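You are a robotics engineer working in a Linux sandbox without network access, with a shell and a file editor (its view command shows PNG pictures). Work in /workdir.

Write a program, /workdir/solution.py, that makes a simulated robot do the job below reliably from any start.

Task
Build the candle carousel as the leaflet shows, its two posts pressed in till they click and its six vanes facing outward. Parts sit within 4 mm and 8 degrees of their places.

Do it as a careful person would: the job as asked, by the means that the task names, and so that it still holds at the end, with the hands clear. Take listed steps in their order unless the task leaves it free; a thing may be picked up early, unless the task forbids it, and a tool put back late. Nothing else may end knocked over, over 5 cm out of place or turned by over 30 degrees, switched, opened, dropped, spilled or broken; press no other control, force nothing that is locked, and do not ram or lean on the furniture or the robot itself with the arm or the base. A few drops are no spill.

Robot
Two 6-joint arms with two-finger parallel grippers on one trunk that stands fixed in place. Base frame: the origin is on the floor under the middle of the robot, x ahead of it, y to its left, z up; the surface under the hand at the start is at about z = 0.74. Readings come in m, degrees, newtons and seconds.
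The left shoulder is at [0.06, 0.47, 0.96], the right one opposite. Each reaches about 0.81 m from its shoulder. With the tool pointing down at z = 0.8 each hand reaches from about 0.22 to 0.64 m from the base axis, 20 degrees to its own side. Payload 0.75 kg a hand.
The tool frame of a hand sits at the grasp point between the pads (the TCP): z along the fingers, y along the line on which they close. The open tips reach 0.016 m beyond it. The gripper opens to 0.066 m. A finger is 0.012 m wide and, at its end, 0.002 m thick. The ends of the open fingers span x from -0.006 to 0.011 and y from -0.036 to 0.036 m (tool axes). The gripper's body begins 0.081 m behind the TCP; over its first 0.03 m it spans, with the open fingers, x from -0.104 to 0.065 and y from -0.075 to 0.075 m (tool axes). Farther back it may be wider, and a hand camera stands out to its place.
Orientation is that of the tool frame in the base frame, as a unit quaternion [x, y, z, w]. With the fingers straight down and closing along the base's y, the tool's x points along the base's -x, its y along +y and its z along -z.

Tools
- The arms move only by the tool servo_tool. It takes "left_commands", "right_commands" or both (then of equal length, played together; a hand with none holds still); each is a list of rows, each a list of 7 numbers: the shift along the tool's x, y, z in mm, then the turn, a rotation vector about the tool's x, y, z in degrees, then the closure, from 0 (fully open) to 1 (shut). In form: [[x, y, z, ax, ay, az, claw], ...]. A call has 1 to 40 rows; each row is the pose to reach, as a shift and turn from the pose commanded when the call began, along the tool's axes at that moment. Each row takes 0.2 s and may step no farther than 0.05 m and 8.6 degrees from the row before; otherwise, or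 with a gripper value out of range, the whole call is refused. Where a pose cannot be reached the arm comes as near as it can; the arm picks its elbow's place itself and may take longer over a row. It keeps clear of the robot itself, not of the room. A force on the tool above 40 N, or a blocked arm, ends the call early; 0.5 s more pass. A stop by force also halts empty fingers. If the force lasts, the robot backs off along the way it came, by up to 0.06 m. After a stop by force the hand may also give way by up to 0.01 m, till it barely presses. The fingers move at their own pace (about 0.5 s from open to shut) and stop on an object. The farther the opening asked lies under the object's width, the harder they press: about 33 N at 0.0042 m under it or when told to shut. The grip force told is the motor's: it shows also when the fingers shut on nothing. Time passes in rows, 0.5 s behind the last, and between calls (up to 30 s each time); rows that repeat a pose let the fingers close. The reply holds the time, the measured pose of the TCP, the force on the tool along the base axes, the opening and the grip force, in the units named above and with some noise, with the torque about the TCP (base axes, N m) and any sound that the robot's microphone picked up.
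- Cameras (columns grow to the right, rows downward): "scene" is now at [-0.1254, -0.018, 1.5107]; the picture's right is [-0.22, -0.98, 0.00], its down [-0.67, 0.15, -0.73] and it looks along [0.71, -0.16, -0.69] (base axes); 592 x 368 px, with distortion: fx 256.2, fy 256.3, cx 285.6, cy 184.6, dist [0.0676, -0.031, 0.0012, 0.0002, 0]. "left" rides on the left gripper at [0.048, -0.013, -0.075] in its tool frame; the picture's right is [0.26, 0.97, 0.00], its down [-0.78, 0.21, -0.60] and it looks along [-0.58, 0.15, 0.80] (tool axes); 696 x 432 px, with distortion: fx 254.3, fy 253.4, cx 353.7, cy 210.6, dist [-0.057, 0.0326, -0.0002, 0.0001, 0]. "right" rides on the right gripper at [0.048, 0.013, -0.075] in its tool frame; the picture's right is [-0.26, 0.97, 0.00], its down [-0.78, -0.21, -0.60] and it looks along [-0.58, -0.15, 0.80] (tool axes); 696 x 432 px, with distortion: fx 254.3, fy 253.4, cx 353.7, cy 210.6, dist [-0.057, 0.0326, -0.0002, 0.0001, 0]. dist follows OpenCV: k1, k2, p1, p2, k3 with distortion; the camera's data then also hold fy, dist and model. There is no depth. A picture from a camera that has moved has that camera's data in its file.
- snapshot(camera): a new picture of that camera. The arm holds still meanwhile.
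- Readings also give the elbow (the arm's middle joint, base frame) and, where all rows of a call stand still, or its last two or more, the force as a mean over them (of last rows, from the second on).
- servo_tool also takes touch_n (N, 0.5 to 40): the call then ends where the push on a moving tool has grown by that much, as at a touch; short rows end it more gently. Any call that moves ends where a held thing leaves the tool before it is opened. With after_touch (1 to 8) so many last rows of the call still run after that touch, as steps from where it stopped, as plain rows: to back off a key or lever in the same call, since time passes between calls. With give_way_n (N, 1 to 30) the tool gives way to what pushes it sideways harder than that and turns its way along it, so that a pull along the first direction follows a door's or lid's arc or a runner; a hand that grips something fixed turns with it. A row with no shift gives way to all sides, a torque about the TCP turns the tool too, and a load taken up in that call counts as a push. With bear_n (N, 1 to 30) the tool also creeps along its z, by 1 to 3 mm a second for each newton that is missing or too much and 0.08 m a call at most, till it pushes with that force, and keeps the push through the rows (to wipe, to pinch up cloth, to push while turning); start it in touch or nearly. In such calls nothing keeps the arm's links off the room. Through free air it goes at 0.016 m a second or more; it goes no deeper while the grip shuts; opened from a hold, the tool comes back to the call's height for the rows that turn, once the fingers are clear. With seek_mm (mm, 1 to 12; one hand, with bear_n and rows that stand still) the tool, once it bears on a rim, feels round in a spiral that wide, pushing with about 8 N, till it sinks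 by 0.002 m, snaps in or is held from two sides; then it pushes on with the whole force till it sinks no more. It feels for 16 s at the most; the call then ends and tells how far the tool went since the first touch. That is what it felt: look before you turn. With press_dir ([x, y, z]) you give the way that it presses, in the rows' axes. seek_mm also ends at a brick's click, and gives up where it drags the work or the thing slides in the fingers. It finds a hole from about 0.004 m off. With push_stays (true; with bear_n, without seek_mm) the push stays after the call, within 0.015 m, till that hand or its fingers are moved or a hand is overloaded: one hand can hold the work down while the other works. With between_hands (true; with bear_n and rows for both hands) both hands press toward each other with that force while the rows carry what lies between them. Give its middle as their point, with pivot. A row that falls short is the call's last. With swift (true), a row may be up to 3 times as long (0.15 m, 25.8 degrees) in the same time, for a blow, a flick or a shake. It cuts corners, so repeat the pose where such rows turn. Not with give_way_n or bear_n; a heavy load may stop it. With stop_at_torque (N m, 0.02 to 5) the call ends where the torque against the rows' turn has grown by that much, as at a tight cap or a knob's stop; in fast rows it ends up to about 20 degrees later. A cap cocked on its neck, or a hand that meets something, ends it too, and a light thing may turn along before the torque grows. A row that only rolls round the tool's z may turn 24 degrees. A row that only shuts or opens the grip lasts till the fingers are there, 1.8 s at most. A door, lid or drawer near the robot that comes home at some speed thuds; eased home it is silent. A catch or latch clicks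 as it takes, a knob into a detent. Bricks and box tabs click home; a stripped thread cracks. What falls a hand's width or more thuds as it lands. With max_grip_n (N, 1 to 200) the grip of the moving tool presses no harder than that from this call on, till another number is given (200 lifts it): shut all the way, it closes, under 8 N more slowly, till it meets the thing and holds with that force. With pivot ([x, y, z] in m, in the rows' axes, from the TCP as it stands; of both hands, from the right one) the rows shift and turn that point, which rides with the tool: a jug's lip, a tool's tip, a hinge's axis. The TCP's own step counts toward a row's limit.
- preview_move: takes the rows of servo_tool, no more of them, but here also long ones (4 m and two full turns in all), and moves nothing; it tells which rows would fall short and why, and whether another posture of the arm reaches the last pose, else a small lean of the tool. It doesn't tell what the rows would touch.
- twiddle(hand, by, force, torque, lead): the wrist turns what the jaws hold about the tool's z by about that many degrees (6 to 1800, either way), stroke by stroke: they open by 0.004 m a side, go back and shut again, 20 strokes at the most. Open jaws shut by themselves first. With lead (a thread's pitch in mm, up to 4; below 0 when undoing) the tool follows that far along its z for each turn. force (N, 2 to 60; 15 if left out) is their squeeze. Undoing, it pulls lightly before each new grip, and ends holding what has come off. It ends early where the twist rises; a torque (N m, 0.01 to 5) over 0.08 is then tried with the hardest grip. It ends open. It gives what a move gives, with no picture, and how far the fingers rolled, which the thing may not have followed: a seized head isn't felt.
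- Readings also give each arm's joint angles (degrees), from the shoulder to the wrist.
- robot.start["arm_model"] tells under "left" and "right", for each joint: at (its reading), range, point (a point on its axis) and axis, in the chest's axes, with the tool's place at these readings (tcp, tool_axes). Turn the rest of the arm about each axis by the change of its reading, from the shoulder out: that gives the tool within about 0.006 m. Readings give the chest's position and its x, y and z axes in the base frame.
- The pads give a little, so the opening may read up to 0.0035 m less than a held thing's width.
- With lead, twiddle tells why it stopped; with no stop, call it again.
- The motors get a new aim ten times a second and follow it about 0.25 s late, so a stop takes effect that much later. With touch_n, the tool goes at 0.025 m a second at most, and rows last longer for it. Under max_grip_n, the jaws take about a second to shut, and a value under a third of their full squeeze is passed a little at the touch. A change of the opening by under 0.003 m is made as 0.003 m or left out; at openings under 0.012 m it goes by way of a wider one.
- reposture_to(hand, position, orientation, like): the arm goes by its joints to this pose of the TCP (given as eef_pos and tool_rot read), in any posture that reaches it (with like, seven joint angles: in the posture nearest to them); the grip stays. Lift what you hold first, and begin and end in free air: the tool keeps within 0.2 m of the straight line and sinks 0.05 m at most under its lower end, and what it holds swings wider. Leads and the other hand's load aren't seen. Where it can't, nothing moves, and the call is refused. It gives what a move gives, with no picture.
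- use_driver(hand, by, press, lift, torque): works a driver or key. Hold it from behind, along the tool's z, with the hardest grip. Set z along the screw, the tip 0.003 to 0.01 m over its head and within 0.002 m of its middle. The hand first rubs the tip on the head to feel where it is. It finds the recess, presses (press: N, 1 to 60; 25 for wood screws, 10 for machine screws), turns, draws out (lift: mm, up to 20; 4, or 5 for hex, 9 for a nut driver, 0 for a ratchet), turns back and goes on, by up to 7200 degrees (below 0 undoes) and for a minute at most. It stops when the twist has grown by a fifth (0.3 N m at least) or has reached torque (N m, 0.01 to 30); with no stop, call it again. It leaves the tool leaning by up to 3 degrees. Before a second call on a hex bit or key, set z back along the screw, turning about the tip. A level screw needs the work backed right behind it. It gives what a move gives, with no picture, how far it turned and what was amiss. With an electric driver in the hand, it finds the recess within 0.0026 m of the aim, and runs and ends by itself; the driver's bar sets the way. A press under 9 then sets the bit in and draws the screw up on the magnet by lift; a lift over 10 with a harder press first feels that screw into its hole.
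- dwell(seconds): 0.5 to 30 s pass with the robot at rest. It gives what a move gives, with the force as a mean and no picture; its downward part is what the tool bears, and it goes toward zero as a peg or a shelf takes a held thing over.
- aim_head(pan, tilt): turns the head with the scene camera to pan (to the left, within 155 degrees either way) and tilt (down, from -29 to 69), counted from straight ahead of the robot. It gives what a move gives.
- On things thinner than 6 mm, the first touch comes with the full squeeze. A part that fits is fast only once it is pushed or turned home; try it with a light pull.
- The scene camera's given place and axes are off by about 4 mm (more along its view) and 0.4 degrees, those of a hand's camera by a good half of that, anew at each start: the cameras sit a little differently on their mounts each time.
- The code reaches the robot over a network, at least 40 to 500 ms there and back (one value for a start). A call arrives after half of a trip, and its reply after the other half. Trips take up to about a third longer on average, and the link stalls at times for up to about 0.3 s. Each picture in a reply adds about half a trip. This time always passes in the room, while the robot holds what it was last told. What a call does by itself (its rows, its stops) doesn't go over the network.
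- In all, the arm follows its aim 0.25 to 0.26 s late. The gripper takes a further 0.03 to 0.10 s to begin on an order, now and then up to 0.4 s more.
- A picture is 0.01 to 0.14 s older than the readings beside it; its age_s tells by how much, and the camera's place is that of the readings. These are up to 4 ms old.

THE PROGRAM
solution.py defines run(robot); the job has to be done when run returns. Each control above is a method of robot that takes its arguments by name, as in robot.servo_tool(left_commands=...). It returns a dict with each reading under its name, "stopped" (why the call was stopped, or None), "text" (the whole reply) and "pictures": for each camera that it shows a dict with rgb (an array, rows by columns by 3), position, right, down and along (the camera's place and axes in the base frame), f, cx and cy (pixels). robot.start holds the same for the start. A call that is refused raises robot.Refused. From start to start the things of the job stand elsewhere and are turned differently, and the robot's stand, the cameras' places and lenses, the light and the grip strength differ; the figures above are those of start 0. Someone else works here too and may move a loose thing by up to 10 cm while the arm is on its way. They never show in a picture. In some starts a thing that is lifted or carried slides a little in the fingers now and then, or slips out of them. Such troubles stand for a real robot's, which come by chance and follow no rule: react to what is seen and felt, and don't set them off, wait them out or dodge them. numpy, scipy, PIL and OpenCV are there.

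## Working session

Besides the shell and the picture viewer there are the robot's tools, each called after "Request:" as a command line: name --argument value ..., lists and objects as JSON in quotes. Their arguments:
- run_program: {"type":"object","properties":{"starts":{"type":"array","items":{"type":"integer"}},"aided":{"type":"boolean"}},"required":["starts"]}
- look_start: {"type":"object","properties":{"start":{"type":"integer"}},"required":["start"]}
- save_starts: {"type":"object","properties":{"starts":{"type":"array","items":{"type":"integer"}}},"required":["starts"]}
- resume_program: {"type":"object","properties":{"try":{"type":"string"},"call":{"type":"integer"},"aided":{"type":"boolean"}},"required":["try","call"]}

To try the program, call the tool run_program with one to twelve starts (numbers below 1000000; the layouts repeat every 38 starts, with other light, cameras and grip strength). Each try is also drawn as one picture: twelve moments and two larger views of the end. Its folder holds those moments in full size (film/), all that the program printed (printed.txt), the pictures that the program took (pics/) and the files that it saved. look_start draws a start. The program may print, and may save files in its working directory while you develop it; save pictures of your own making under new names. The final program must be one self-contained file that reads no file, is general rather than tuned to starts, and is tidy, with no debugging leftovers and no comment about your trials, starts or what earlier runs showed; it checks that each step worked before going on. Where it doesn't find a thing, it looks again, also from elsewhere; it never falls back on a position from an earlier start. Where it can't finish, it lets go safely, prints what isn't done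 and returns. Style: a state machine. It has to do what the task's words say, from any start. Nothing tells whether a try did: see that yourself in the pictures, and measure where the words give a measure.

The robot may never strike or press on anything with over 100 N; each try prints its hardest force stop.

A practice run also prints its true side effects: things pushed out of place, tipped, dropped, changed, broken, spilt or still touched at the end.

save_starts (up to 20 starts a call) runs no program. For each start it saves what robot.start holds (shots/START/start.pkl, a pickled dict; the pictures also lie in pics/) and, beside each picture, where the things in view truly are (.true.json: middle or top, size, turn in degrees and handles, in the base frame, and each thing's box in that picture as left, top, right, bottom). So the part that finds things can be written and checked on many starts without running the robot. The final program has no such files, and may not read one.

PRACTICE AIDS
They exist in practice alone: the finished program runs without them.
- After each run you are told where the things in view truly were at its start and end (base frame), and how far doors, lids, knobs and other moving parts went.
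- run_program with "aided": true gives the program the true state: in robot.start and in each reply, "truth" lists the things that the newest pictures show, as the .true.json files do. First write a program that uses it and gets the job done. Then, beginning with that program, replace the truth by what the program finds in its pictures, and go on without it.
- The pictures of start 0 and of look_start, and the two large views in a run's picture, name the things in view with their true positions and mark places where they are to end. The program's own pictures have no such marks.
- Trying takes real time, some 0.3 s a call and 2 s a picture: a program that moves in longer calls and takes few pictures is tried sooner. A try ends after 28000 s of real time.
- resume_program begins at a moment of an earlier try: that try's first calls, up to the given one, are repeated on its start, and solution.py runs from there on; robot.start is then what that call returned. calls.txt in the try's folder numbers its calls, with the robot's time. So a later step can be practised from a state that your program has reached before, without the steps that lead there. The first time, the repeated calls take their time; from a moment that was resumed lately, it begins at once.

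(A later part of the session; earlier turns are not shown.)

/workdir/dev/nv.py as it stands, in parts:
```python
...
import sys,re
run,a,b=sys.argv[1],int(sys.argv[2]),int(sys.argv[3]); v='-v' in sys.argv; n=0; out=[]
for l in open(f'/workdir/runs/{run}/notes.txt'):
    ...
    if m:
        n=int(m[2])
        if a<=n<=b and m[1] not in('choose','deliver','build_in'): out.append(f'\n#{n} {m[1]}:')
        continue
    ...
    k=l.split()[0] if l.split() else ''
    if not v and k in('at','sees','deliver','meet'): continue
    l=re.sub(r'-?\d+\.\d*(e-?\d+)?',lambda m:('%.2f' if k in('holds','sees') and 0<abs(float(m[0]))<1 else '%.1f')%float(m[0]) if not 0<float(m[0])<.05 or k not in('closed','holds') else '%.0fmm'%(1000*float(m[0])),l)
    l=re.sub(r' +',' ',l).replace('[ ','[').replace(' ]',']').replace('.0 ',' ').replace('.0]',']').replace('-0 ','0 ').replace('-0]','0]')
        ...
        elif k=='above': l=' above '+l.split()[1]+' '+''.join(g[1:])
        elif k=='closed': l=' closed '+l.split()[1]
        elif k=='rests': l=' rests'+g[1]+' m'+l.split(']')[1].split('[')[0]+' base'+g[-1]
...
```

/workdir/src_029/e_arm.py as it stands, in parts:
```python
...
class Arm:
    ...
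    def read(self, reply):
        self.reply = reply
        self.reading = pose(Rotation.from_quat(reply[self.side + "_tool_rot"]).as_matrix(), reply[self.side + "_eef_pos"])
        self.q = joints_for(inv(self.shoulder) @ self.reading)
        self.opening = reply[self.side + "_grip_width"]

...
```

```bash
cd /workdir; python - <<'E'
import re
s=open('dev/nv.py').read()
s=s.replace("""    if not v and k in('at','sees','deliver','meet'): continue""","""    if not v and k in('at','sees','deliver','meet'): continue
    if not v and (k=='rests' and insp or k=='seated' and insp): continue""")
s=s.replace("n=int(m[2])\n","n=int(m[2]); insp=m[1]=='inspect'\n").replace("n=0; out=[]","n=0; out=[]; insp=False")
s=s.replace("""        elif k=='closed': l=""","""        elif k=='holds': l=' h'+l.split()[1]
        elif k=='fetch': l=l[:l.index('[')]+g[0]+g[1]+g[3]
        elif k=='closed': l=""")
open('dev/nv.py','w').write(s)
E
python dev/nv.py 029_start55 0 2400 | cut -c1-700
```

```text
#0 look_round:
#4 take_stock:
#43 fetch: |fetch tealight right 0.3 [-163.8 14 -0.2][0 0 9][0 0 -1] closed 37mm h0.82 | above left [-0.2 -0.5 -0.1] p[0.1 -0.4 3.1]^ p[3.4 1.3 3.3] p[2.1 0.7 -0.1] p[0.8 -0.1 -3] push[1.1 0.9 1.9][1 -1.6 0.2] | rests[-54.9 -37.2 13.1] m 0.7 72  base[2.3 2 0.1 0 0 -0.3] | seated tealight [1.2 1.1 1 0.6 -0.6 -104.8]
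#84 fetch: |fetch tealight left 1 [-82.3 191.1 0.1][0.3 -0.2 9.1][0.3 -0.1 -0.9] closed 37mm h0.83 | above right [2.2 2.1 -0.2] p[-0.8 -1.9 2.5]^ p[-2.1 1.3 2.7]^ p[-0.4 0.1 -3.1] push[-0.2 0.4 0.9][-0.2 0.3 0.4] | rests[-57.1 44.7 12.2] m 0.8 72  base[1.1 3 0 0 0 -0.3] | seated tealight [-0.3 0.7 0.2 -0.2 0.2 -14.5]
#124 fetch: |fetch tealight left 2.8 [-170.2 362.6 -3.3][0.6 0.3 9.2][-0.4 0.2 -0.9] closed 37mm h0.76 | above right [1.2 3 -0.2] p[-0.1 -0.7 4.3]^ p[1.2 -0.4 -0.5] p[-1.4 -0.5 -1.6] coax[-1.1 0.3 -3.7] push[-0.3 0 1][0.8 0.7 -0.1] | rests[59.3 45.5 13] m 0.7 71  base[1.6 3.8 0.5 0 0 0.1] | seated tealight [-0.4 0.9 0.5 0 -0.1 -60.1]
#169 fetch: |fetch tealight left inf [197.9 257.4 -0.4][0.8 0 9.4][-0.2 -0.7 -0.7]
#169 make_way: |aside post left 2.6 [100.8 270.2 3.9] [3.7 3.7 102] [0.6 0.6 -0.5] closed 14mm h0.74
#180 set_down:
!! set_down: a post had to be left on the mat
#185 mend:
#187 seek: | found [-104.4 -26.1 10.2] [-0.5 0.9 0] [-104.4 -27.6 6.9]
#197 fetch: |fetch tealight left inf [197.9 257.4 -0.4][0.8 0 9.4][-0.2 -0.7 -0.7]
#197 make_way: |aside post left 2.3 [99.9 320.2 4] [2.6 4.5 82] [0.4 0.8 -0.5] closed 15mm h0.65
#213 set_down:
!! set_down: a post had to be left on the mat
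#219 mend:
#222 seek: | found [-202.1 243.2 9.3] [0.5 -0.9 0] [-195.2 247.3 21]
#231 fetch: |fetch tealight left 40.7 [197.9 257.4 -0.4][0.4 1.4 7.4][0.4 -0.2 -0.9] closed 37mm h0.77
#249 set_down: h0.85 | rests[-79 119.7 -0.9] m 0.8 38  base[1.7 3.5 0 0 0 -0.1]
#260 fetch: |fetch tealight right 2 [-79 119.7 -0.9][-0.2 0.4 9.1][0.2 0.4 -0.9] closed 37mm h0.81 | above left [1.3 3.7 0] p[-0.6 0.7 3.2]^ p[1.8 0.6 0.3] p[0.3 0.2 -1.3] coax[2.4 1.2 -1] coax[4.5 2.1 -0.5] p[3.1 0 1.3] p[1.3 0 -1.2] coax[1.6 1 -1.7] coax[1.5 2.1 -0.2] p[0.4 1 -1.9] coax[0.9 1.6 -2] coax[0.9 1.9 -1.8] p[-1.6 1.5 -0.1] p[0.1 0.8 -1.9] coax[0.4 0.9 -2] coax[2.7 1.9 2.4] p[-0.1 0.1 -2.4] coax[-0.1 -0.2 -2.2] coax[0.8 0 -2.3] p[0.3 0.3 -1.5] coax[0.6 0.4 -2] coax[0.5 0.3 -1.9] p[1.7 -0.1 -0.9] coax[1.5 0.1 -1.6] coax[2.4 1.3 3.5] p[0.4 1 -1.2] coax[0.5 1.2 -1.1] coax[0.6 0.9 -1] p[-2.3 -1.6 -0.5]
!! build_in: a tealight does not find its way in
#411 mend: h0.78
#416 set_down: h0.81 | rests[-111.5 74.6 -1.8] m 0.8 38  base[7.5 8.9 0.1 0 0 2.3]
#428 fetch: |fetch tealight right 2.2 [-111.5 74.6 -1.8][-0.2 0.2 9.1][0.1 0.3 -0.9] closed 37mm h0.80 | above left [7.1 9.2 2.5] p[-0.4 0.2 -0.1]^ p[1.1 0.2 -1] coax[1.4 0.6 -3.1] push[1.5 0.5 2][1.9 -2.4 -0.5] | rests[68.7 -28.6 13.1] m 0.8 71  base[8 9.5 0.4 0 0 2.7] | seated tealight [0.6 -0.2 0.7 0.2 -0.7 -105.4]
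#468 fetch: |fetch post right 2.4 [-202.1 243.2 9.3][3.7 1 80.4][-0.4 0.7 -0.6] closed 15mm h0.71 | above left [8.3 9.5 3.2] p[-0.4 0.8 0.7]^ p[0.5 0.2 -0.8] p[0.4 0.2 -5.6] push[0.8 0.2 1.9][0.6 -0.7 -0.7] | rests[13.1 -62.6 6.7] m 0.7 231  base[7.9 9.6 0.1 0 0 3.1] | seated post [1.2 -0.5 1.4 0 -0.6 -61]
#517 click:
press right 0 [0 0.1 -1] b6[1.6 -0.9 0.4]4.4] b13[2.2 -1.1 0.3]7.2] b20[1.8 -1.9 0.3]14.6] | [532] servo_tool: heard: snap b26[0.6 -2.1 -1.1]25.7]
#536 fetch: |fetch post left 2.7 [-104.4 -26.1 10.2][5.9 0 104][0.1 -0.1 -1] closed 14mm h0.74 | above right [8.2 9.6 3] p[-0.3 2.7 0.9]^ p[0.1 0.4 -4] push[0.4 0 2.1][0.1 -0.1 0.2] | rests[5 81.8 7.2] m 0.7 236  base[7.7 9.8 0.1 0 0 3] | seated post [1.1 0.1 1.8 0.1 -0.3 14.8]
#572 click:
press left 0.4 [0.2 -0.3 -0.9] | rests[5 81.3 7] m 0.8 81  base[7.8 9.9 0 0 0 3]
!! click: a post did not click
#594 mend:
#596 click:
press right 0.8 [0.4 0.4 -0.8] b6[2 1.9 1.9]1] | [608] servo_tool: heard: snap b13[1.4 1.6 0.4]10.8]
#612 fetch: |fetch rotor left 2.6 [20.2 369.4 -8.3][3.7 -1 80.4][0.3 0.2 -0.9] closed 13mm h0.61 | above right [8 9.6 2.9] p[-1.7 4.4 2]^ p[-1.3 -2.8 2.8]^ p[2.9 2.6 0.8] p[-0.2 0.6 -4.1] push[0 0.3 0.7][-0.1 0.4 -0.8] | rests[8 9.9 3.9] m 0.8 277  base[8 9.5 0.2 0.1 0 3] | seated rotor [0.5 -0.1 0.7 0.1 0 -105.8]
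#658 fetch: |fetch tree left 0.5 [100.3 165.1 9.3][2.2 -1.2 32.7][0.4 -0.2 -0.9] closed 12mm h0.79 | above right [8 9.6 2.9][0.2 -0.1 -15.3] p[-0.7 4 -0.6]^ p[-0.2 1.4 -0.6] p[2.1 8.2 -0.9] p[-1.7 8 -0.9] p[-3.7 7.6 -0.9]
!! build_in: the left arm is at the end of its reach
#700 mend: h0.78 h0.75 closed 22mm h0.71 h0.81 closed 16mm h0.76 | above right [8.1 9.5 2.9][-4 0.1 74.7]
!! build_in: the left arm is at the end of its reach
#751 mend: h0.80 h0.80 closed 22mm h0.76 h0.74 closed 22mm h0.74 h0.80 closed 15mm h0.72 | above left [8.2 9.4 3.2][-4.1 -0.4 78.7] p[-0.3 -1.5 1.7]^ p[1.3 1.1 4.6]^ p[0.6 -0.6 -1.7] coax[0.1 -0.3 -6.3] | rests[2.6 -19.2 21.4] m 0.7 170  base[8.2 9.4 0.2 0.1 0 3.2] | seated tree [0.1 -0.2 -0.4 -0.9 -1.7 -59.6]
#836 fetch: |fetch tree left 4 [100.4 215.1 9.2][2.4 -0.7 32.7][0.5 -0.1 -0.9] |revolve rotor 60 1 right rotor 1.9 [-0.5 -2 79.4] [0.3 -0.1 -0.9] closed 13mm | turned 60 138.1
#861 fetch: |fetch tree left 0.5 [100.4 215.1 9.2][2.4 -0.7 32.7][0.5 -0.1 -0.9] closed 12mm h0.78 | above right [8.1 9.3 2.9][-0.2 -3.6 137.8] p[-1 1.6 1.9]^ p[0.5 3 0.6]^ p[5.5 2.8 -0.5] p[-2.4 -3.6 -1.2] p[2.6 0.8 1.2] p[-0.9 7 -1.4] p[-5.6 -7.9 -0.6] p[-2.2 6.2 -0.8] p[-0.9 5.3 0.3] p[-7.2 -14.7 0.5] p[0.5 9.8 -0.8] p[-1.7 -7.3 0.4] p[-0.2 -5 0.6]
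!! build_in: a tree does not find its way in
#933 mend: h0.78 | above right [8 9.2 3][-2.2 -2.1 143.6] p[1.5 0.1 3.4]^ p[2.4 0.1 5.8]^ p[0.3 -1.5 0.1] p[0.6 -1.5 -0.4] p[0.5 -1.2 -0.6] p[0.8 0.8 -0.8] coax[0.8 0.3 -1.2] coax[0.6 0.1 -1.2] p[0.5 0.3 -1.3] coax[-0.2 0.1 -6.3] | rests[-15 27.2 23] m 0.8 186  base[8.1 9.3 0.3 0 0 3.1] | seated tree [-0.8 -7.6 -0.5 -0.3 0.1 -149.1]
!! build_in: a tree does not sit in its place
#991 mend:
#994 fetch: |fetch tree right 1.8 [-15 27.2 23][2.4 -0.7 20.7][0.5 -0.1 -0.9] closed 17mm h0.67 | above left [9.4 8.6 3.1][2.7 -1.6 142.3] p[-1.5 -1.9 2.2]^ p[-1.1 -3.2 0.6]^ p[-2.4 -5.2 -2.9] p[-0.3 -0.7 -5.4] | rests[-13.2 26.5 23] m 0.8 184  base[9.2 8.3 0.1 0.1 0 2.9] | seated tree [-0.2 0.5 -0.5 -0.2 -0.1 -127.4]
#1037 align: |revolve rotor -47.9 1 right rotor 0.4 [0 -2 79.4] [0.2 0.3 -0.9] closed 13mm | turned -47.8 92.9
#1058 fetch: |fetch bridge right 1.1 [110.7 -225.2 11.8][0 1 2.7][0 0.5 -0.9] closed 23mm h0.85 | above left [9.1 8.6 3][0.6 -0.6 91.8] p[1 -1.9 2.4]^ p[0.1 -0.8 2.1]^ p[1.6 3.7 2.9] p[3.1 4 0.8] p[-2.1 6 1.1] p[1.6 -8.6 1] p[0.6 3.1 -4.2] p[-0.8 0.3 4.4]^ p[-0.6 0.2 -2] coax[-1.6 -0.7 0.8] p[0.3 -0.5 -2.3] coax[0.4 0.4 -11.3] | rests[8.6 7.8 122.4] m 0.7 217  base[8.2 8.3 0 0 0 3.4] | seated bridge [0.4 -0.4 -0.5 0.2 0.2 -0.2]
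#1132 fetch: |fetch hub left 2.3 [15.2 175 -0.2][-0.8 -3.1 20.2][-0.3 -0.5 -0.8] closed 19mm h0.63 | above right [8.1 8.3 3.5][0.5 -0.6 92.9] p[0.2 -2.9 7.6]^ p[-2 -1.5 6.5]^ p[-2 -3.8 0.8] p[2.7 -4.5 5.3] p[0.8 -1.3 0.6] p[0.8 -0.8 0.6] p[-0.8 -0.3 4.1] p[-0.6 -1.6 0.1] p[0.8 -1.8 1.3] p[1.8 -0.7 2.2] p[2.2 -2 1] p[2.4 -3.3 0.6] p[-1.4 -2.6 0.3]
!! build_in: a hub does not find its way in
#1209 mend: h0.65 | above right [8.3 7.9 3.5][0.2 3 93.8] p[0.1 -3 5.1]^ p[-1.3 0.3 1.9]^ p[0.8 0.7 0.5] p[2.2 -0.6 0.6] p[1.1 2 1.8] p[2.4 -1.5 1] p[0.9 0.7 0.4] p[0.5 -1.3 1.5] p[1 1.5 2.3] p[1.1 0.3 -0.2] p[-0.1 1 -0.2] p[1.7 -2.2 0.9] p[2.5 -0.8 -0.1]
!! build_in: a hub does not find its way in
#1278 mend: h0.69 h0.63 closed 15mm h0.66 h0.77 closed 19mm h0.70 | above right [8.3 7.6 3.5][0.2 1.1 94.4] p[-1 0.2 3.1]^ p[0.4 -2 7.8]^ p[-1.4 -1.7 -0.4] p[-0.6 -0.7 -0.3] p[-0.2 -3 1] p[3.3 -8.6 8.4] p[-4.8 -2.3 -0.3] p[-1.7 1.5 -0.4] p[0.5 0.4 -0.2] p[-2.4 -1.5 -0.3] p[1.9 0.1 -0.2] p[1.7 0.7 -0.4] p[4 -2.7 1.5]
!! build_in: a hub does not find its way in
#1384 mend: h0.66 | above right [8.6 8.2 3.6][0.6 0.7 120.6] p[-1.1 -1.7 1.9]^ p[0.8 1 -0.7]^ p[-0.7 -1.1 -0.9] coax[-0.5 -0.9 -6] push[0.5 1.3 0.4][1 -0.4 0.7] | rests[9.2 9.3 143.6] m 0.7 279  base[8.4 8.4 0 0 0 3.8] | seated hub [0.8 -0.8 0.5 0.3 0.4 -44.4]
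#1422 fetch: |fetch vane right 0.9 [-68.5 -183.8 0.1][-1.7 0 23.3][0.4 -0.2 -0.9]
!! fetch: a vane is not where it was
#1426 mend:
#1429 seek: | found [-60.9 -159.8 35] [0.4 0.3 -0.9] [-68.2 -183.2 -0.2]
#1438 fetch: |fetch vane right 1.8 [-140.1 -280.9 1.2][-2.5 0 23.7][-0.5 0 -0.8] closed 11mm h0.70 | above left [8.3 8 3.8][0.2 0.6 36.8] p[1.6 -0.6 5]^ p[-0.4 0.8 -0.1]^ p[0.1 -0.2 -10] push[0.3 0.1 5.6][-0.8 0.4 0.1] push[0.5 -0.2 0.7][0.1 1.1 0.3] | rests[-23.9 21.5 141.6] m 0.7 155  base[8 8.2 0.3 0 0 3.5] | seated vane [0.4 0.6 -0.6 2.3 -2.9 0.8]
#1480 fetch: |fetch vane right 3.3 [66.3 -164.2 7.3][0 -1 30.7][0.3 0.6 -0.8] closed 11mm h0.77 | above left [8 8.2 3.5][-2.5 1.1 37.6] p[0.7 2.2 5.8]^ p[0.3 -1.5 2.6]^ p[-0.1 -0.1 -1.6] coax[-0.1 -0.3 -7.7] push[0.6 0 4][1.7 -3 -3] push[1.1 1.2 1][2.7 -1.5 -4] | rests[40.3 -0.2 144.9] m 0.7 197  base[8.1 8.4 0 0 0 3.5] | seated vane [0.6 0.4 0.4 2.9 0.1 -5.1]
#1526 fetch: |fetch vane right 4.6 [6.5 -366.9 -5.1][50 2.6 27.4][-0.2 -0.6 -0.8] closed 1mm h0.86 h0.60 closed 11mm h0.79 | above right [8.4 8.5 3.7][-1 1.1 40.3] p[-1.4 -0.6 4.2]^ p[-1.3 -1.5 4.3]^ p[0 -0.2 -2.3] coax[-0.4 0.3 -9.6] push[-0.2 0 0.7][1.5 0.8 -0.1] | rests[2.7 41.4 142] m 0.8 170  base[8.1 8.6 0 0 0 4.1] | seated vane [-0.3 0.7 0.6 1.5 1.2 0.1]
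#1590 fetch: |fetch vane right 4.7 [-172 -81.5 6.9][0 0 32.3][0.4 -0.3 -0.9] | [1593] servo_tool: right hand out of reach, approached as far as the arm can: row 15 (row 15: the arm would meet the robot's body; short by 0 m and 3 degrees) | [1595] servo_tool: right hand out of reach, approached as far as the arm can: row 2 (row 2: the arm would meet the robot's body; short by 0 m and 1 degrees) | [1596] servo_tool: right hand out of reach, approached as far as the arm can: row 3 (row 3: the arm would meet the robot's body; short by 0 m and 1 degrees) | [1597] servo_tool: right hand out of reach, approached as far as the arm can: row 1 (row 1: the arm would meet the robot's body; short by 0 m 
!! fetch: the right hand does not get to a vane
#1623 mend:
#1625 fetch: |fetch vane right 5 [-171.8 -81.5 7.8][0 -1 30.7][0.5 -0.4 -0.8] | [1627] servo_tool: right hand out of reach, approached as far as the arm can: row 5 (row 5: the arm would meet the robot's body; short by 0 m and 4 degrees) | [1629] servo_tool: right hand out of reach, approached as far as the arm can: row 8 (row 8: the arm would meet the robot's body; short by 0 m and 4 degrees) | [1630] servo_tool: right hand out of reach, approached as far as the arm can: row 2 (row 2: the arm would meet the robot's body; short by 0 m and 3 degrees) | [1631] servo_tool: right hand out of reach, approached as far as the arm can: row 2 (row 2: the arm would meet the robot's body; short by 0 m a
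!! fetch: the right hand does not get to a vane
#1722 mend:
#1724 fetch: |fetch vane right 5.3 [-60.9 -159.8 35][0 -1 9.8][0.2 0 -1] closed 6mm h0.73 h0.70 closed 11mm h0.76 | above right [8.3 8.4 3][-1.7 2.7 40.5] p[-0.3 -1.1 2.7]^ p[-1.3 -1.2 0.7]^ p[-1.1 -1.9 0.4] p[-0.3 -0.1 -4.6] push[-0.8 -0.3 2][-0.2 0.8 0.5] push[-0.6 0.1 3.3][-0.7 -0.6 -0.5] push[-0.7 0.2 -0.2][-1.2 0.4 -1.6] | rests[-16.5 -14.7 143.8] m 0.2 209  base[7.9 8.8 0 0 0 3.5]
!! build_in: a vane did not stay where it was put
#1800 mend:
#1804 seek: | found [-43.3 -197.9 34.5] [0.8 -0.2 -0.7] [-16.5 -14.7 143.8]
#1824 align: |revolve rotor 8.7 1 right rotor 6.3 [0 -5.9 84] [1 -0.1 -0.2] closed 13mm | turned 8.4 69.5
#1839 align: |revolve rotor 24 1 right tree 12.4 [4.5 -1.2 35.3] [0.9 -0.1 -0.3]
!! align: the right hand does not get to a tree
#1863 mend:
#1866 align: |revolve rotor 29.3 0.5 right rotor 9.9 [3 -5.1 84] [1 0.1 -0.2] closed 13mm | turned 14.5 102.3
#1879 align:
!! align: no hand can turn the rotor
#1879 mend:
#1882 fetch: |fetch vane left 5.2 [-171.4 -81.3 6.8][0 0.7 33.7][0.3 -0.2 -0.9] closed 11mm h0.84 | base sought 0.2 0.3 76.2 [0.9 3.4 0.6 -0.1 -0.1 -35.7] | above right [9.7 7.2 2][-3.4 1.8 4.9] p[0.4 0.4 3.6]^ | base sought 0.2 0.4 95.2 [11.2 10.5 -1.1 -0.3 -0.1 -2.8] p[-9 2.4 -0.8] | base sought 0.2 0.6 101.8 [13.5 1.3 0.1 0 0.1 2.4] p[-9.6 -5.4 0.9] p[-0.7 2.8 0.7] p[-1.5 -0.2 -3.9] push[-1.7 -0.3 5.5][0.5 1.6 -2.1] push[-1.6 0 5.4][1 1.1 -3.2] push[-1.4 -0.1 5.5][1.4 0.9 -2.9] push[-1.5 -0.2 5.3][1.7 1.2 -2.5] | rests[20.9 -25.2 147.9] m 0.7 168  base[23.6 8.8 0.1 0 0 3.2] | seated vane [-0.2 -0.3 5.5 2.6 2 -2.4]
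!! build_in: a vane does not sit in its place
#1953 mend:
#1956 fetch: |fetch vane right 1.7 [20.9 -25.2 147.9][-1.7 0 23.3][0.1 0.4 -0.9] closed 11mm h0.82 | above left [24.1 8.6 3.6][-1.8 1 26] p[1.4 0.3 3.8]^ p[-0.9 0 1.9]^ p[-0.4 0.6 -4.1] push[0 0.7 0.3][0.9 0 -0.8] | rests[-6.2 -5.6 142.8] m 0.7 184  base[24.1 8.5 0.1 0 0 3.6] | seated vane [0.7 -0.8 0.1 -0.9 0.1 -1.8]
#1996 fetch: |fetch vane right 8 [-43.3 -197.9 34.5][0 -2.6 8.5][-0.2 -0.2 -0.9]
!! fetch: a vane is not where it was
#2000 mend:
#2003 seek: | found [-21.9 -225.5 29.8] [0.2 0.2 -0.9] [-42.7 -198.6 35.2]
#2022 fetch: |fetch vane right 7.2 [-21.9 -225.5 29.8][0 -1 9.8][-0.1 0.2 -1]
!! fetch: a vane is not where it was
#2026 mend:
#2029 seek:
#2048 take_stock:
#2087 fetch: |fetch vane left 5.8 [10.4 -15.7 195.8][0 -2.6 8.5][0.8 -0.3 -0.5] closed 0
!! fetch: the fingers missed a vane
#2100 mend:
#2103 fetch: |fetch vane left 6 [10.5 -15.7 196.1][0 -2.6 8.5][0.8 -0.3 -0.5] closed 0
!! fetch: the fingers missed a vane
#2121 mend:
#2124 fetch: |fetch vane left 8.6 [10.6 -16.1 194.1][0 -2.6 8.5][0.8 -0.3 -0.5] closed 0
!! fetch: the fingers missed a vane
#2141 mend:
#2142 fetch: |fetch vane right 8.3 [8.6 -16.8 193.7][-1 0 9.8][0.2 0.3 -0.9] |revolve hub -30 1 left vane 1.9 [-3.2 0 24.2] [0.4 -0.5 -0.8] closed 11mm | turned -29.7 -21.1
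#2155 fetch: |fetch vane right 5.4 [8.6 -16.8 193.7][-1 0 9.8][0.2 0.3 -0.9]
!! fetch: a vane is not where it was
#2159 mend:
#2162 seek: | found [-23.9 -281.4 3.1] [0.1 0.1 1] [7.7 -15.8 193.3]
#2181 fetch: |fetch vane right 3.2 [-23.9 -281.4 3.1][-3.2 0 24.2][0 -0.7 -0.7]
!! fetch: a vane is not where it was
#2185 mend:
#2187 seek:
#2206 take_stock:
#2265 fetch: |fetch vane right 12.3 [-159.3 -343.8 3.7][33 2.5 27.3][0.3 0.7 -0.7] closed 1mm h0.82 h0.82 closed 1mm h0.76 h0.74 closed 11mm h0.83 | above left [24.9 15 2.7][-1 2.9 32.2] p[-0.8 -2.4 3.2]^ p[0.9 -0.1 1.5]^ p[-12.8 -4.2 4]
!! build_in: the right arm is at the end of its reach
#2333 mend: |peak MB 414
```

```bash
cd /workdir; python dev/nv.py 029_start57 350 2000 | sed 's/servo_tool: right hand out of reach, approached as far as the arm can//g' | cut -c1-650
```

```text
#360 fetch: |fetch post left 0.1 [100.8 320.4 3.9][2 -0.5 99.4][0.3 -0.1 -0.9] closed 14mm h0.65 | above right [1.1 0.9 0.4] p[-0.4 -0.9 2.8]^ p[-0.4 0.2 2.8]^ p[0 -0.6 -0.7] p[0.2 -0.1 -0.9] coax[0.6 -0.5 -8.6] push[0.6 -0.6 1.5][-0.1 -0.2 0.1] | rests[1.2 72.3 7.5] m 0.8 230  base[1.2 0.8 0.1 0 0 0.3] | seated post [0.4 -0.5 2 -0.2 -0.2 -29.9]
#403 click:
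press left 0.2 [0.3 -0.1 -1] b6[3 -1.8 1.2]0.7] b13[3.1 -1.8 0.8]7.2] | [416] servo_tool: heard: snap b20[2.2 -0.6 -0.5]13.6]
#420 fetch: |fetch post left 1.1 [100.5 270.3 3.9][0 -3.9 55.4][0 -0.6 -0.8] closed 15mm h0.78 | above right [1.3 0.5 0.4] p[-2.7 1.2 0.9]^ p[-0.2 0 -1.2] coax[0 -0.2 -10] | rests[0.5 -71.1 6.9] m 0.8 220  base[0.7 0.6 0.1 0 0 0] | seated post [-0.2 0.3 1.6 0.4 0 30.7]
#457 click:
press right 0.2 [0.3 0.1 -1] | [472] servo_tool: heard: snap
#477 fetch: |fetch rotor left 2.9 [-3.1 196.8 -10.6][3.7 1 80.4][0.5 0 -0.8]
!! fetch: a rotor is not where it was
#481 mend:
#484 seek:
#503 take_stock:
#544 fetch: |fetch rotor left 3.2 [-9.8 408.2 -8.2][3.7 -1 80.4][0.3 0.2 -0.9] closed 13mm h0.65 | above right [0.7 0.3 -0.2] p[0.6 0.3 3]^ p[-0.2 0.3 -5.3] push[-0.1 0.1 0.5][0 -0.4 -0.7] | rests[0.6 0.3 3.5] m 0.7 274  base[0.7 0.3 0.1 0 0 -0.2] | seated rotor [0 0.2 0.5 0 0 -105.6]
#578 fetch: |fetch tree left 0.4 [100.3 215 9.1][1.5 -0.9 32.3][0.3 -0.2 -0.9] closed 12mm h0.75 | above right [0.8 0.5 -0.2][0.2 -0.1 -27.4] p[-0.5 -0.2 4]^ p[2.4 8.3 -4.1] p[1.7 -0.9 -0.6] p[1.3 4.9 -1.3] p[2.7 -9 -0.3] p[-2.1 6.8 0.2] p[-0.8 0.5 0.5] p[0.1 3.1 0.5] p[0.3 -10 3.3] p[-2.3 -2 0.7] p[-1.9 4.7 0.5] p[-1.1 3.3 0.6] p[-1.1 0.1 0.5]
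!! build_in: a tree does not find its way in
#651 mend: h0.73 | above right [1.1 0.2 -0.1][-3.4 -0.8 -3] p[1.5 -1.8 5.6]^ p[-0.8 0.7 2.6]^ p[2.1 -4.5 0.8] p[0 4.6 0.4] p[-0.3 3.9 0.4] p[0.1 3.4 -6.2] | rests[-28.3 -0.7 21.6] m 0.8 185  base[1 0.2 0.2 0 0 0.1] | seated tree [-0.1 1.4 0.1 -0.5 -0.3 2.5]
#692 fetch: |fetch tree left 5.5 [100.3 164.8 9.1][1.5 -0.9 32.3][0.3 -0.2 -0.9] |revolve rotor 150 0.5 right rotor 1.9 [2 0 79.4] [0.4 0 -0.9] closed 13mm | turned 74.7 77.1
#706 fetch: |fetch tree left 3.9 [100.3 164.8 9.1][1.5 -0.9 32.3][0.3 -0.2 -0.9] |revolve rotor 60 1 right rotor 0.5 [0.5 -2 79.4] [0.4 0 -0.9] closed 13mm | turned 59.7 135.0
#720 fetch: |fetch tree left 0.4 [100.3 164.8 9.1][1.5 -0.9 32.3][0.3 -0.2 -0.9] closed 12mm h0.77 | above right [1.3 0.3 -0.2][-0.5 -2.5 136.7] p[-0.8 1.5 2.7]^ p[-0.9 0.3 1.8]^ p[0.6 1 -0.5] p[2.5 -4.7 1.3] p[1.6 0.5 -1.2] coax[5 6.2 -5] p[0.2 0.7 -2.1] coax[0.3 1.1 -6] | rests[-25.4 13.1 22.7] m 0.8 180  base[1.2 0.4 0.1 0 0 -0.1] | seated tree [0.2 -1.3 0.1 0.1 0.1 -154.4]
#773 align: |revolve rotor -66 1 left rotor 11.3 [-2 -0.5 79.4] [0.4 0 -0.9] closed 13mm | turned -65.6 92.2
#793 fetch: |fetch bridge right 1.4 [110 -225 11.9][0 1 2.7][0 0.5 -0.9] closed 23mm h0.86 | above left [1.2 0.5 -0.1][-2.4 -2.5 92.7] p[0.7 0.2 3.6]^ p[-0.5 2.9 -7.8] p[-0.8 -2.8 7.4]^ p[-2.4 -0.3 5.9]^ p[0.2 -0.1 -10.9] | rests[1.8 -0.2 122.9] m 0.8 230  base[1.3 0.7 -0.1 0 0 -0.1] | seated bridge [0.5 -0.9 -0.1 0 0.1 0]
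#836 align: |revolve rotor 7.1 1 right rotor 2.4 [-1.3 -5 82] [0.8 -0.3 -0.5] closed 13mm | turned 7.5 98.6
#856 align: |revolve rotor -9.1 1 right rotor 2.3 [-1.3 -5 82] [0.9 -0.1 -0.5] closed 13mm | turned -9.1 88.7
#869 fetch: |fetch hub left 1.3 [-1.1 196.8 0.2][-2.3 -2.3 20.2][-0.5 -0.5 -0.8] closed 19mm h0.65 | above right [0.5 -2.8 -0.3][-0.8 1.1 86.9] p[1.3 1.9 4.2]^ p[0.6 -0.1 3.1]^ p[1.5 -0.8 1.5] p[0.9 0 1.9] p[-0.3 -0.6 -1.7] coax[-0.3 0.6 -8.3] push[0.5 0.8 0.2][0.4 0.1 -0.3] | rests[-0.7 -1.1 143.2] m 0.7 313  base[0 -2.5 0 0 0 -0.1] | seated hub [1.3 0.6 0.2 -0.3 0.5 -0.3]
#919 fetch: |fetch vane right 0.6 [-60.1 -218.5 1.8][0 1 30][-0.2 -0.1 -1] closed 11mm h0.77 | above left [-0.1 -3 0.1][-0.5 0.5 77.2] p[-1.2 -2 2.6]^ p[2.7 0.6 9.2]^ p[0.3 1.3 -0.1] p[1.3 3.8 2.5] p[1 2.9 0.8] p[0.3 0.4 -1.7] coax[-0.1 0.4 -5.9] push[0.1 0.4 9.6][0.7 0.7 -3.1] push[0.4 0.4 9.4][0.3 1 -2.9] push[0.7 0.5 8.9][-0.2 0.8 -2.6] push[0.6 0.6 8.5][0.3 0.5 -3]
!! build_in: a vane sticks on its way in
#982 mend: h0.75 | above left [7.1 6.5 -2.5][1 0.3 82.8] p[-0.6 0.7 1.4]^ p[-0.2 0.1 -6.3] push[0.1 0 1.1][-1 -0.7 0.4] | rests[35.3 -12.6 142.8] m 0.7 221  base[6.8 6.6 0 0 0 -2.5] | seated vane [0.6 1.6 0.7 2.4 0.6 -1.1]
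#1013 fetch: |fetch vane right 3.7 [-39.9 -339.5 6.7][50 2.6 27.4][-0.2 -0.2 -1] closed 1mm h0.81 h0.80 closed 11mm h0.81 | above right [7.2 6.7 -2.7][2.8 -0.7 82] p[-0.5 2.2 4.9]^ p[1.9 -3.2 6.6]^ p[-0.3 -0.3 -2.1] coax[-0.3 0.4 -8.2] push[0 0.2 0.7][-0.2 1.7 -1] | rests[-17.1 26.6 144.9] m 0.7 195  base[7.3 6.7 0.2 0 0 -2.7] | seated vane [-0.1 -0.3 1.2 0.4 2.2 -1]
#1072 fetch: |fetch vane right 2.5 [-151.7 -337.2 6.4][0 -1 30.7][-0.6 0.1 -0.8] closed 11mm h0.72 | above left [7.5 6.7 -2.6][0.9 -0.2 83.1] p[-1.2 1.2 2.3]^ p[-0.3 1.1 3]^ p[2.2 -3.6 0.6] p[0.8 -0.3 -7.3] push[8.5 -1.7 0.5][1.2 1 11.9] | rests[4.3 -27.1 142.3] m 0.7 208  base[7 6.9 -0.1 0 0 -2.8] | seated vane [-0.8 7.5 0.9 -0.1 1.2 11.9]
!! build_in: a vane does not sit in its place
#1115 mend:
#1118 fetch: |fetch vane right 1.2 [4.3 -27.1 142.3][-2.5 0 23.7][0 0.6 -0.8] closed 11mm h0.84 | above left [7.1 6.7 -2.6][1.4 -2.4 65.7] p[-0.8 0.1 7.6]^ p[-1.2 5.5 -5.9] p[-0.2 -0.8 -6] push[0 0.4 6.9][0.9 1.6 -0.2] push[-0.7 0.9 6.8][0.7 0.8 -1.4] push[-0.9 1.6 6.4][1.4 1.1 -1.8] push[-1.6 1.5 5.3][1.5 2.9 -1.9] | rests[-23.1 -1.6 144.7] m 0.5 183  base[8.7 7.8 0 0 0 -2.4] | seated vane [-0.1 6.7 3.4 4 -1.1 8.4]
!! build_in: a vane does not sit in its place
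#1172 mend:
#1175 fetch: |fetch vane left 2 [-23.1 -1.6 144.7][0 1 30][0.1 -0.5 -0.8] closed 11mm h0.72 | above right [8.9 7.7 -2.5][-2 0.2 78.3] p[1.3 1 5.9]^ p[-0.2 0.6 3.3]^ p[-5.8 10.8 -2.4] p[-1 0.9 -5] push[-1.1 0.4 1.6][2 2.3 -0.8] push[-1.1 0.9 1.1][1.7 1.3 -3.7] | rests[-15.9 -14.8 142.5] m 0.8 191  base[8.9 7.6 -0.1 0 0 -2.6] | seated vane [0.1 -1.1 1.1 -0.9 1.8 -0.8]
#1220 fetch: |fetch vane right 4 [171.4 -270.9 7.4][50 2.6 27.4][0.4 -0.3 -0.9] closed 1mm h0.83 h0.74 closed 11mm h0.78 | above right [8.8 7.5 -2.1][-0.3 1.8 97.5] p[2 -1.3 18.8]^ p[4.2 -2.1 18.3]^ p[-0.3 -0.1 17] p[-0.3 -3.6 17.6]
!! build_in: a vane cannot be made out in the fingers
#1281 mend: h0.59
!! deliver: the left arm fell short
#1286 mend: h0.45 h0.47 closed 1mm h0.74 h0.81 closed 11mm h0.79 | above right [8.5 6.3 -2.4][-0.7 5.9 91.4] p[-0.2 -0.7 6.5]^ p[12.7 0 5.2] p[12.1 4.3 5] p[9.6 6.5 4.6] p[-16.6 -14.4 4.4]
!! build_in: a vane does not find its way in
#1364 mend: h0.84 | above right [9.1 6.3 -2.3][-0.1 -0.1 114.7] p[0.2 -0.7 5.2]^ p[-0.4 -0.6 -1.1] coax[-0.1 -0.5 -1.1] coax[-0.1 -0.3 -1.1] p[-0.3 -1.4 -0.4] p[2.3 -3.1 0.7] p[-0.2 -3.7 0.7] p[2 -1.1 0.6] p[0.2 0.1 -3.4] push[0.6 -0.4 3.5][-2.3 -2 -0.6] push[0.1 -0.3 0.6][-1.4 -0.8 1.2] | rests[0.2 29.6 144.6] m 0.8 168  base[13.3 1.5 0 0 0 -2.4] | seated vane [-0.1 0.3 0.7 0.7 1.9 -0.5]
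#1431 fetch: |fetch vane left 4.5 [-138.8 -38 6.9][50 2.6 27.4][0.2 -0.5 -0.9] closed 1mm h0.85 h0.81 closed 11mm h0.73 | above left [13.4 1.5 -2.5][1.5 -3.1 118] p[5.7 4 19.5]^ p[4 2.3 18.5]^ p[0.2 1.6 20.6] p[0.5 1.1 20.8] p[-0.5 1 20.8] p[-0.2 1.6 20.6] p[-0.4 1.6 20.6] | [1500] servo_tool: stopped in row 8 (right hand): the force on the tool passed its limit at 40 N (the readings are from after the stop); the commanded pose is now the measured one
!! build_in: the right arm was stopped: stopped in row 8 (right hand): the force on the tool passed its limit at 40 N (the readings are from after the stop); the commanded pose is now the measured one
#1500 mend: h0.68 | above left [13.1 2.2 -2.4][3.3 -2.3 164.9] p[1.4 0.3 19.8]^ p[0.9 1.1 19.9]^ p[2 -8.5 20.3]
!! build_in: the right arm is at the end of its reach
#1525 mend: h0.76
!! deliver: the right arm fell short
#1530 mend: h0.79 h0.76 closed 1mm h0.81 h0.85 closed 11mm h0.79 | above left [11.9 2.1 -2.4][4.1 0.6 176.4] p[4.7 1 0.4]^ p[4.2 4.2 2.6] p[2.4 1.3 4.5] p[0 -0.1 -4.2] push[-0.4 0.3 0.8][1 0.7 -1.1] | rests[-6.5 29.4 143] m 0.7 223  base[12 1.9 0 0 0 -2.5] | seated vane [-0.1 0.3 0.9 0.4 1.9 -0.3]
#1604 fetch: |fetch vane right 8.2 [51 -322.8 6.8][49 2.5 27.3][-0.3 -0.4 -0.9] |revolve hub 30 1 right hub 1 [-2.2 -1.2 19.7] [0.4 0.2 -0.9] closed 19mm | turned 29.7 -144.8
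#1619 fetch: |fetch vane right 5.6 [51 -322.8 6.8][49 2.5 27.3][-0.3 -0.4 -0.9] closed 1mm h0.82 h0.77 closed 11mm h0.80 | above right [12 2.8 -2.8][1.7 1.6 -149.4] p[3.7 -0.7 19.2]^ p[4.9 -1.7 18.4]^ p[-1.3 -0.7 20.6] p[-0.1 -1.7 20.6] p[0.1 -2.4 20.4] p[3.4 -7.6 18.7] | [1683] servo_tool: stopped in row 6 (left hand): the force on the tool passed its limit at 40 N (the readings are from after the stop); the commanded pose is now the measured one
!! build_in: the left arm was stopped: stopped in row 6 (left hand): the force on the tool passed its limit at 40 N (the readings are from after the stop); the commanded pose is now the measured one
#1683 mend: h0.63 | above right [11.3 2.8 -2.9][2.9 2.6 -143.1] p[5.6 -0.4 17.3]^ p[3.1 -0.4 17.1]^ p[6.1 -4 18.1] p[4.4 -2.5 19.1] p[4.4 -3.5 20.3] p[-4.6 0.3 21]
!! build_in: the left arm is at the end of its reach
#1718 mend: h0.80
!! deliver: the left arm fell short
#1723 mend: h0.80 h0.79 closed 1mm h0.83 h0.78 closed 11mm h0.82 | above right [10.4 2 -2.7][4.3 2.9 -139] p[0.3 -1.1 5.2]^ p[-0.3 0.3 2.5]^ p[-2.8 -2.4 -2.7] push[0.6 -3 5.6][0.6 -0.6 1.4] push[3.5 -2.8 -3.9][0.6 -1.6 0.2] | [1793] servo_tool: heard: thud | rests[37.8 20.7 134.3] m 0.2 173  base[11.9 1.7 0 0 0 -3.7]
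!! build_in: a vane did not stay where it was put
#1796 mend:
#1799 seek: | base sought 0.1 0.7 465.2 [-18.5 -13.9 -0.2 -0.1 -0.1 1.6] | found [31.9 66.7 51.4] [0.1 -0.6 -0.8] [37.8 20.7 134.3]
#1809 align: |revolve rotor 24.1 0.2 right tree 10.8 [2.5 -4.3 36.1] [1 0.1 -0.1] closed 0
!! align: the fingers missed a tree
#1828 mend:
#1832 align:
!! align: no hand can turn the rotor
#1832 mend:
#1834 fetch: |fetch vane left 10.8 [31.9 66.7 51.4][-1 0 9.8][-0.1 -0.8 -0.6] |revolve hub -60 1 left vane 1.8 [-2.5 0 23.7] [0.4 -0.3 -0.9] closed 11mm | turned -60.1 147.8
#1849 fetch: |fetch vane left 7.2 [31.9 66.7 51.4][-1 0 9.8][-0.1 -0.8 -0.6] closed 6mm h0.86 h0.71 closed 11mm h0.72 | above left [-6 -16.1 -1.3][-1.1 0.9 150] p[-0.5 0.7 3.6]^ p[1 0.1 -0.1] p[-0.9 -0.2 1.9] p[1 0.8 2.5] p[0.7 0 1.7] p[2.2 -0.3 4.9] p[2.9 2.1 0.8] p[2.2 -1.2 1.6] p[2.6 2.3 6.4] p[-0.3 -0.3 -3.4] push[-0.5 -0.6 0.7][-0.7 -1.1 0] | rests[22.1 -31.8 144.6] m 0.7 220  base[-6.9 -16.5 0 0 0 -1.6] | seated vane [0 0.8 0.8 2.6 1 -1.7]
#1941 inspect: | [1951] : row 9 (row 9: the arm can't take that pose from this posture; short by 0 m and 4 degrees)
!! inspect: the right arm fell short
#1951 mend:
#1954 inspect: | [1955] : row 19 (row 19: joint 5 at its end (1 is at the shoulder); short by 0 m and 5 degrees) | [1956] : row 1 (row 1: joint 5 at its end (1 is at the shoulder); short by 0 m and 6 degrees)
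!! inspect: the right arm fell short
#1956 mend:
#1960 inspect: | [1961] : row 2 (row 2: joint 5 at its end (1 is at the shoulder); short by 0 m and 2 degrees)
!! inspect: the right arm fell short
#1961 mend:
#1963 inspect: | [1964] : row 2 (row 2: joint 5 at its end (1 is at the shoulder); short by 0 m and 2 degrees)
!! inspect: the right arm fell short
#1964 mend:
#1966 inspect: | [1967] : row 2 (row 2: joint 5 at its end (1 is at the shoulder); short by 0 m and 2 degrees)
!! inspect: the right arm fell short
#1967 mend:
#1969 inspect: | [1970] : row 3 (row 3: joint 5 at its end (1 is at the shoulder); short by 0 m and 7 degrees)
!! inspect: the right arm fell short
#1970 mend:
#1973 inspect: | [1974] : row 2 (row 2: joint 5 at its end (1 is at the shoulder); short by 0 m and 4 degrees)
!! inspect: the right arm fell short
#1974 mend:
#1976 inspect: | [1977] : row 2 (row 2: joint 5 at its end (1 is at the shoulder); short by 0 m and 2 degrees)
!! inspect: the right arm fell short
#1977 mend: |peak MB 349
```

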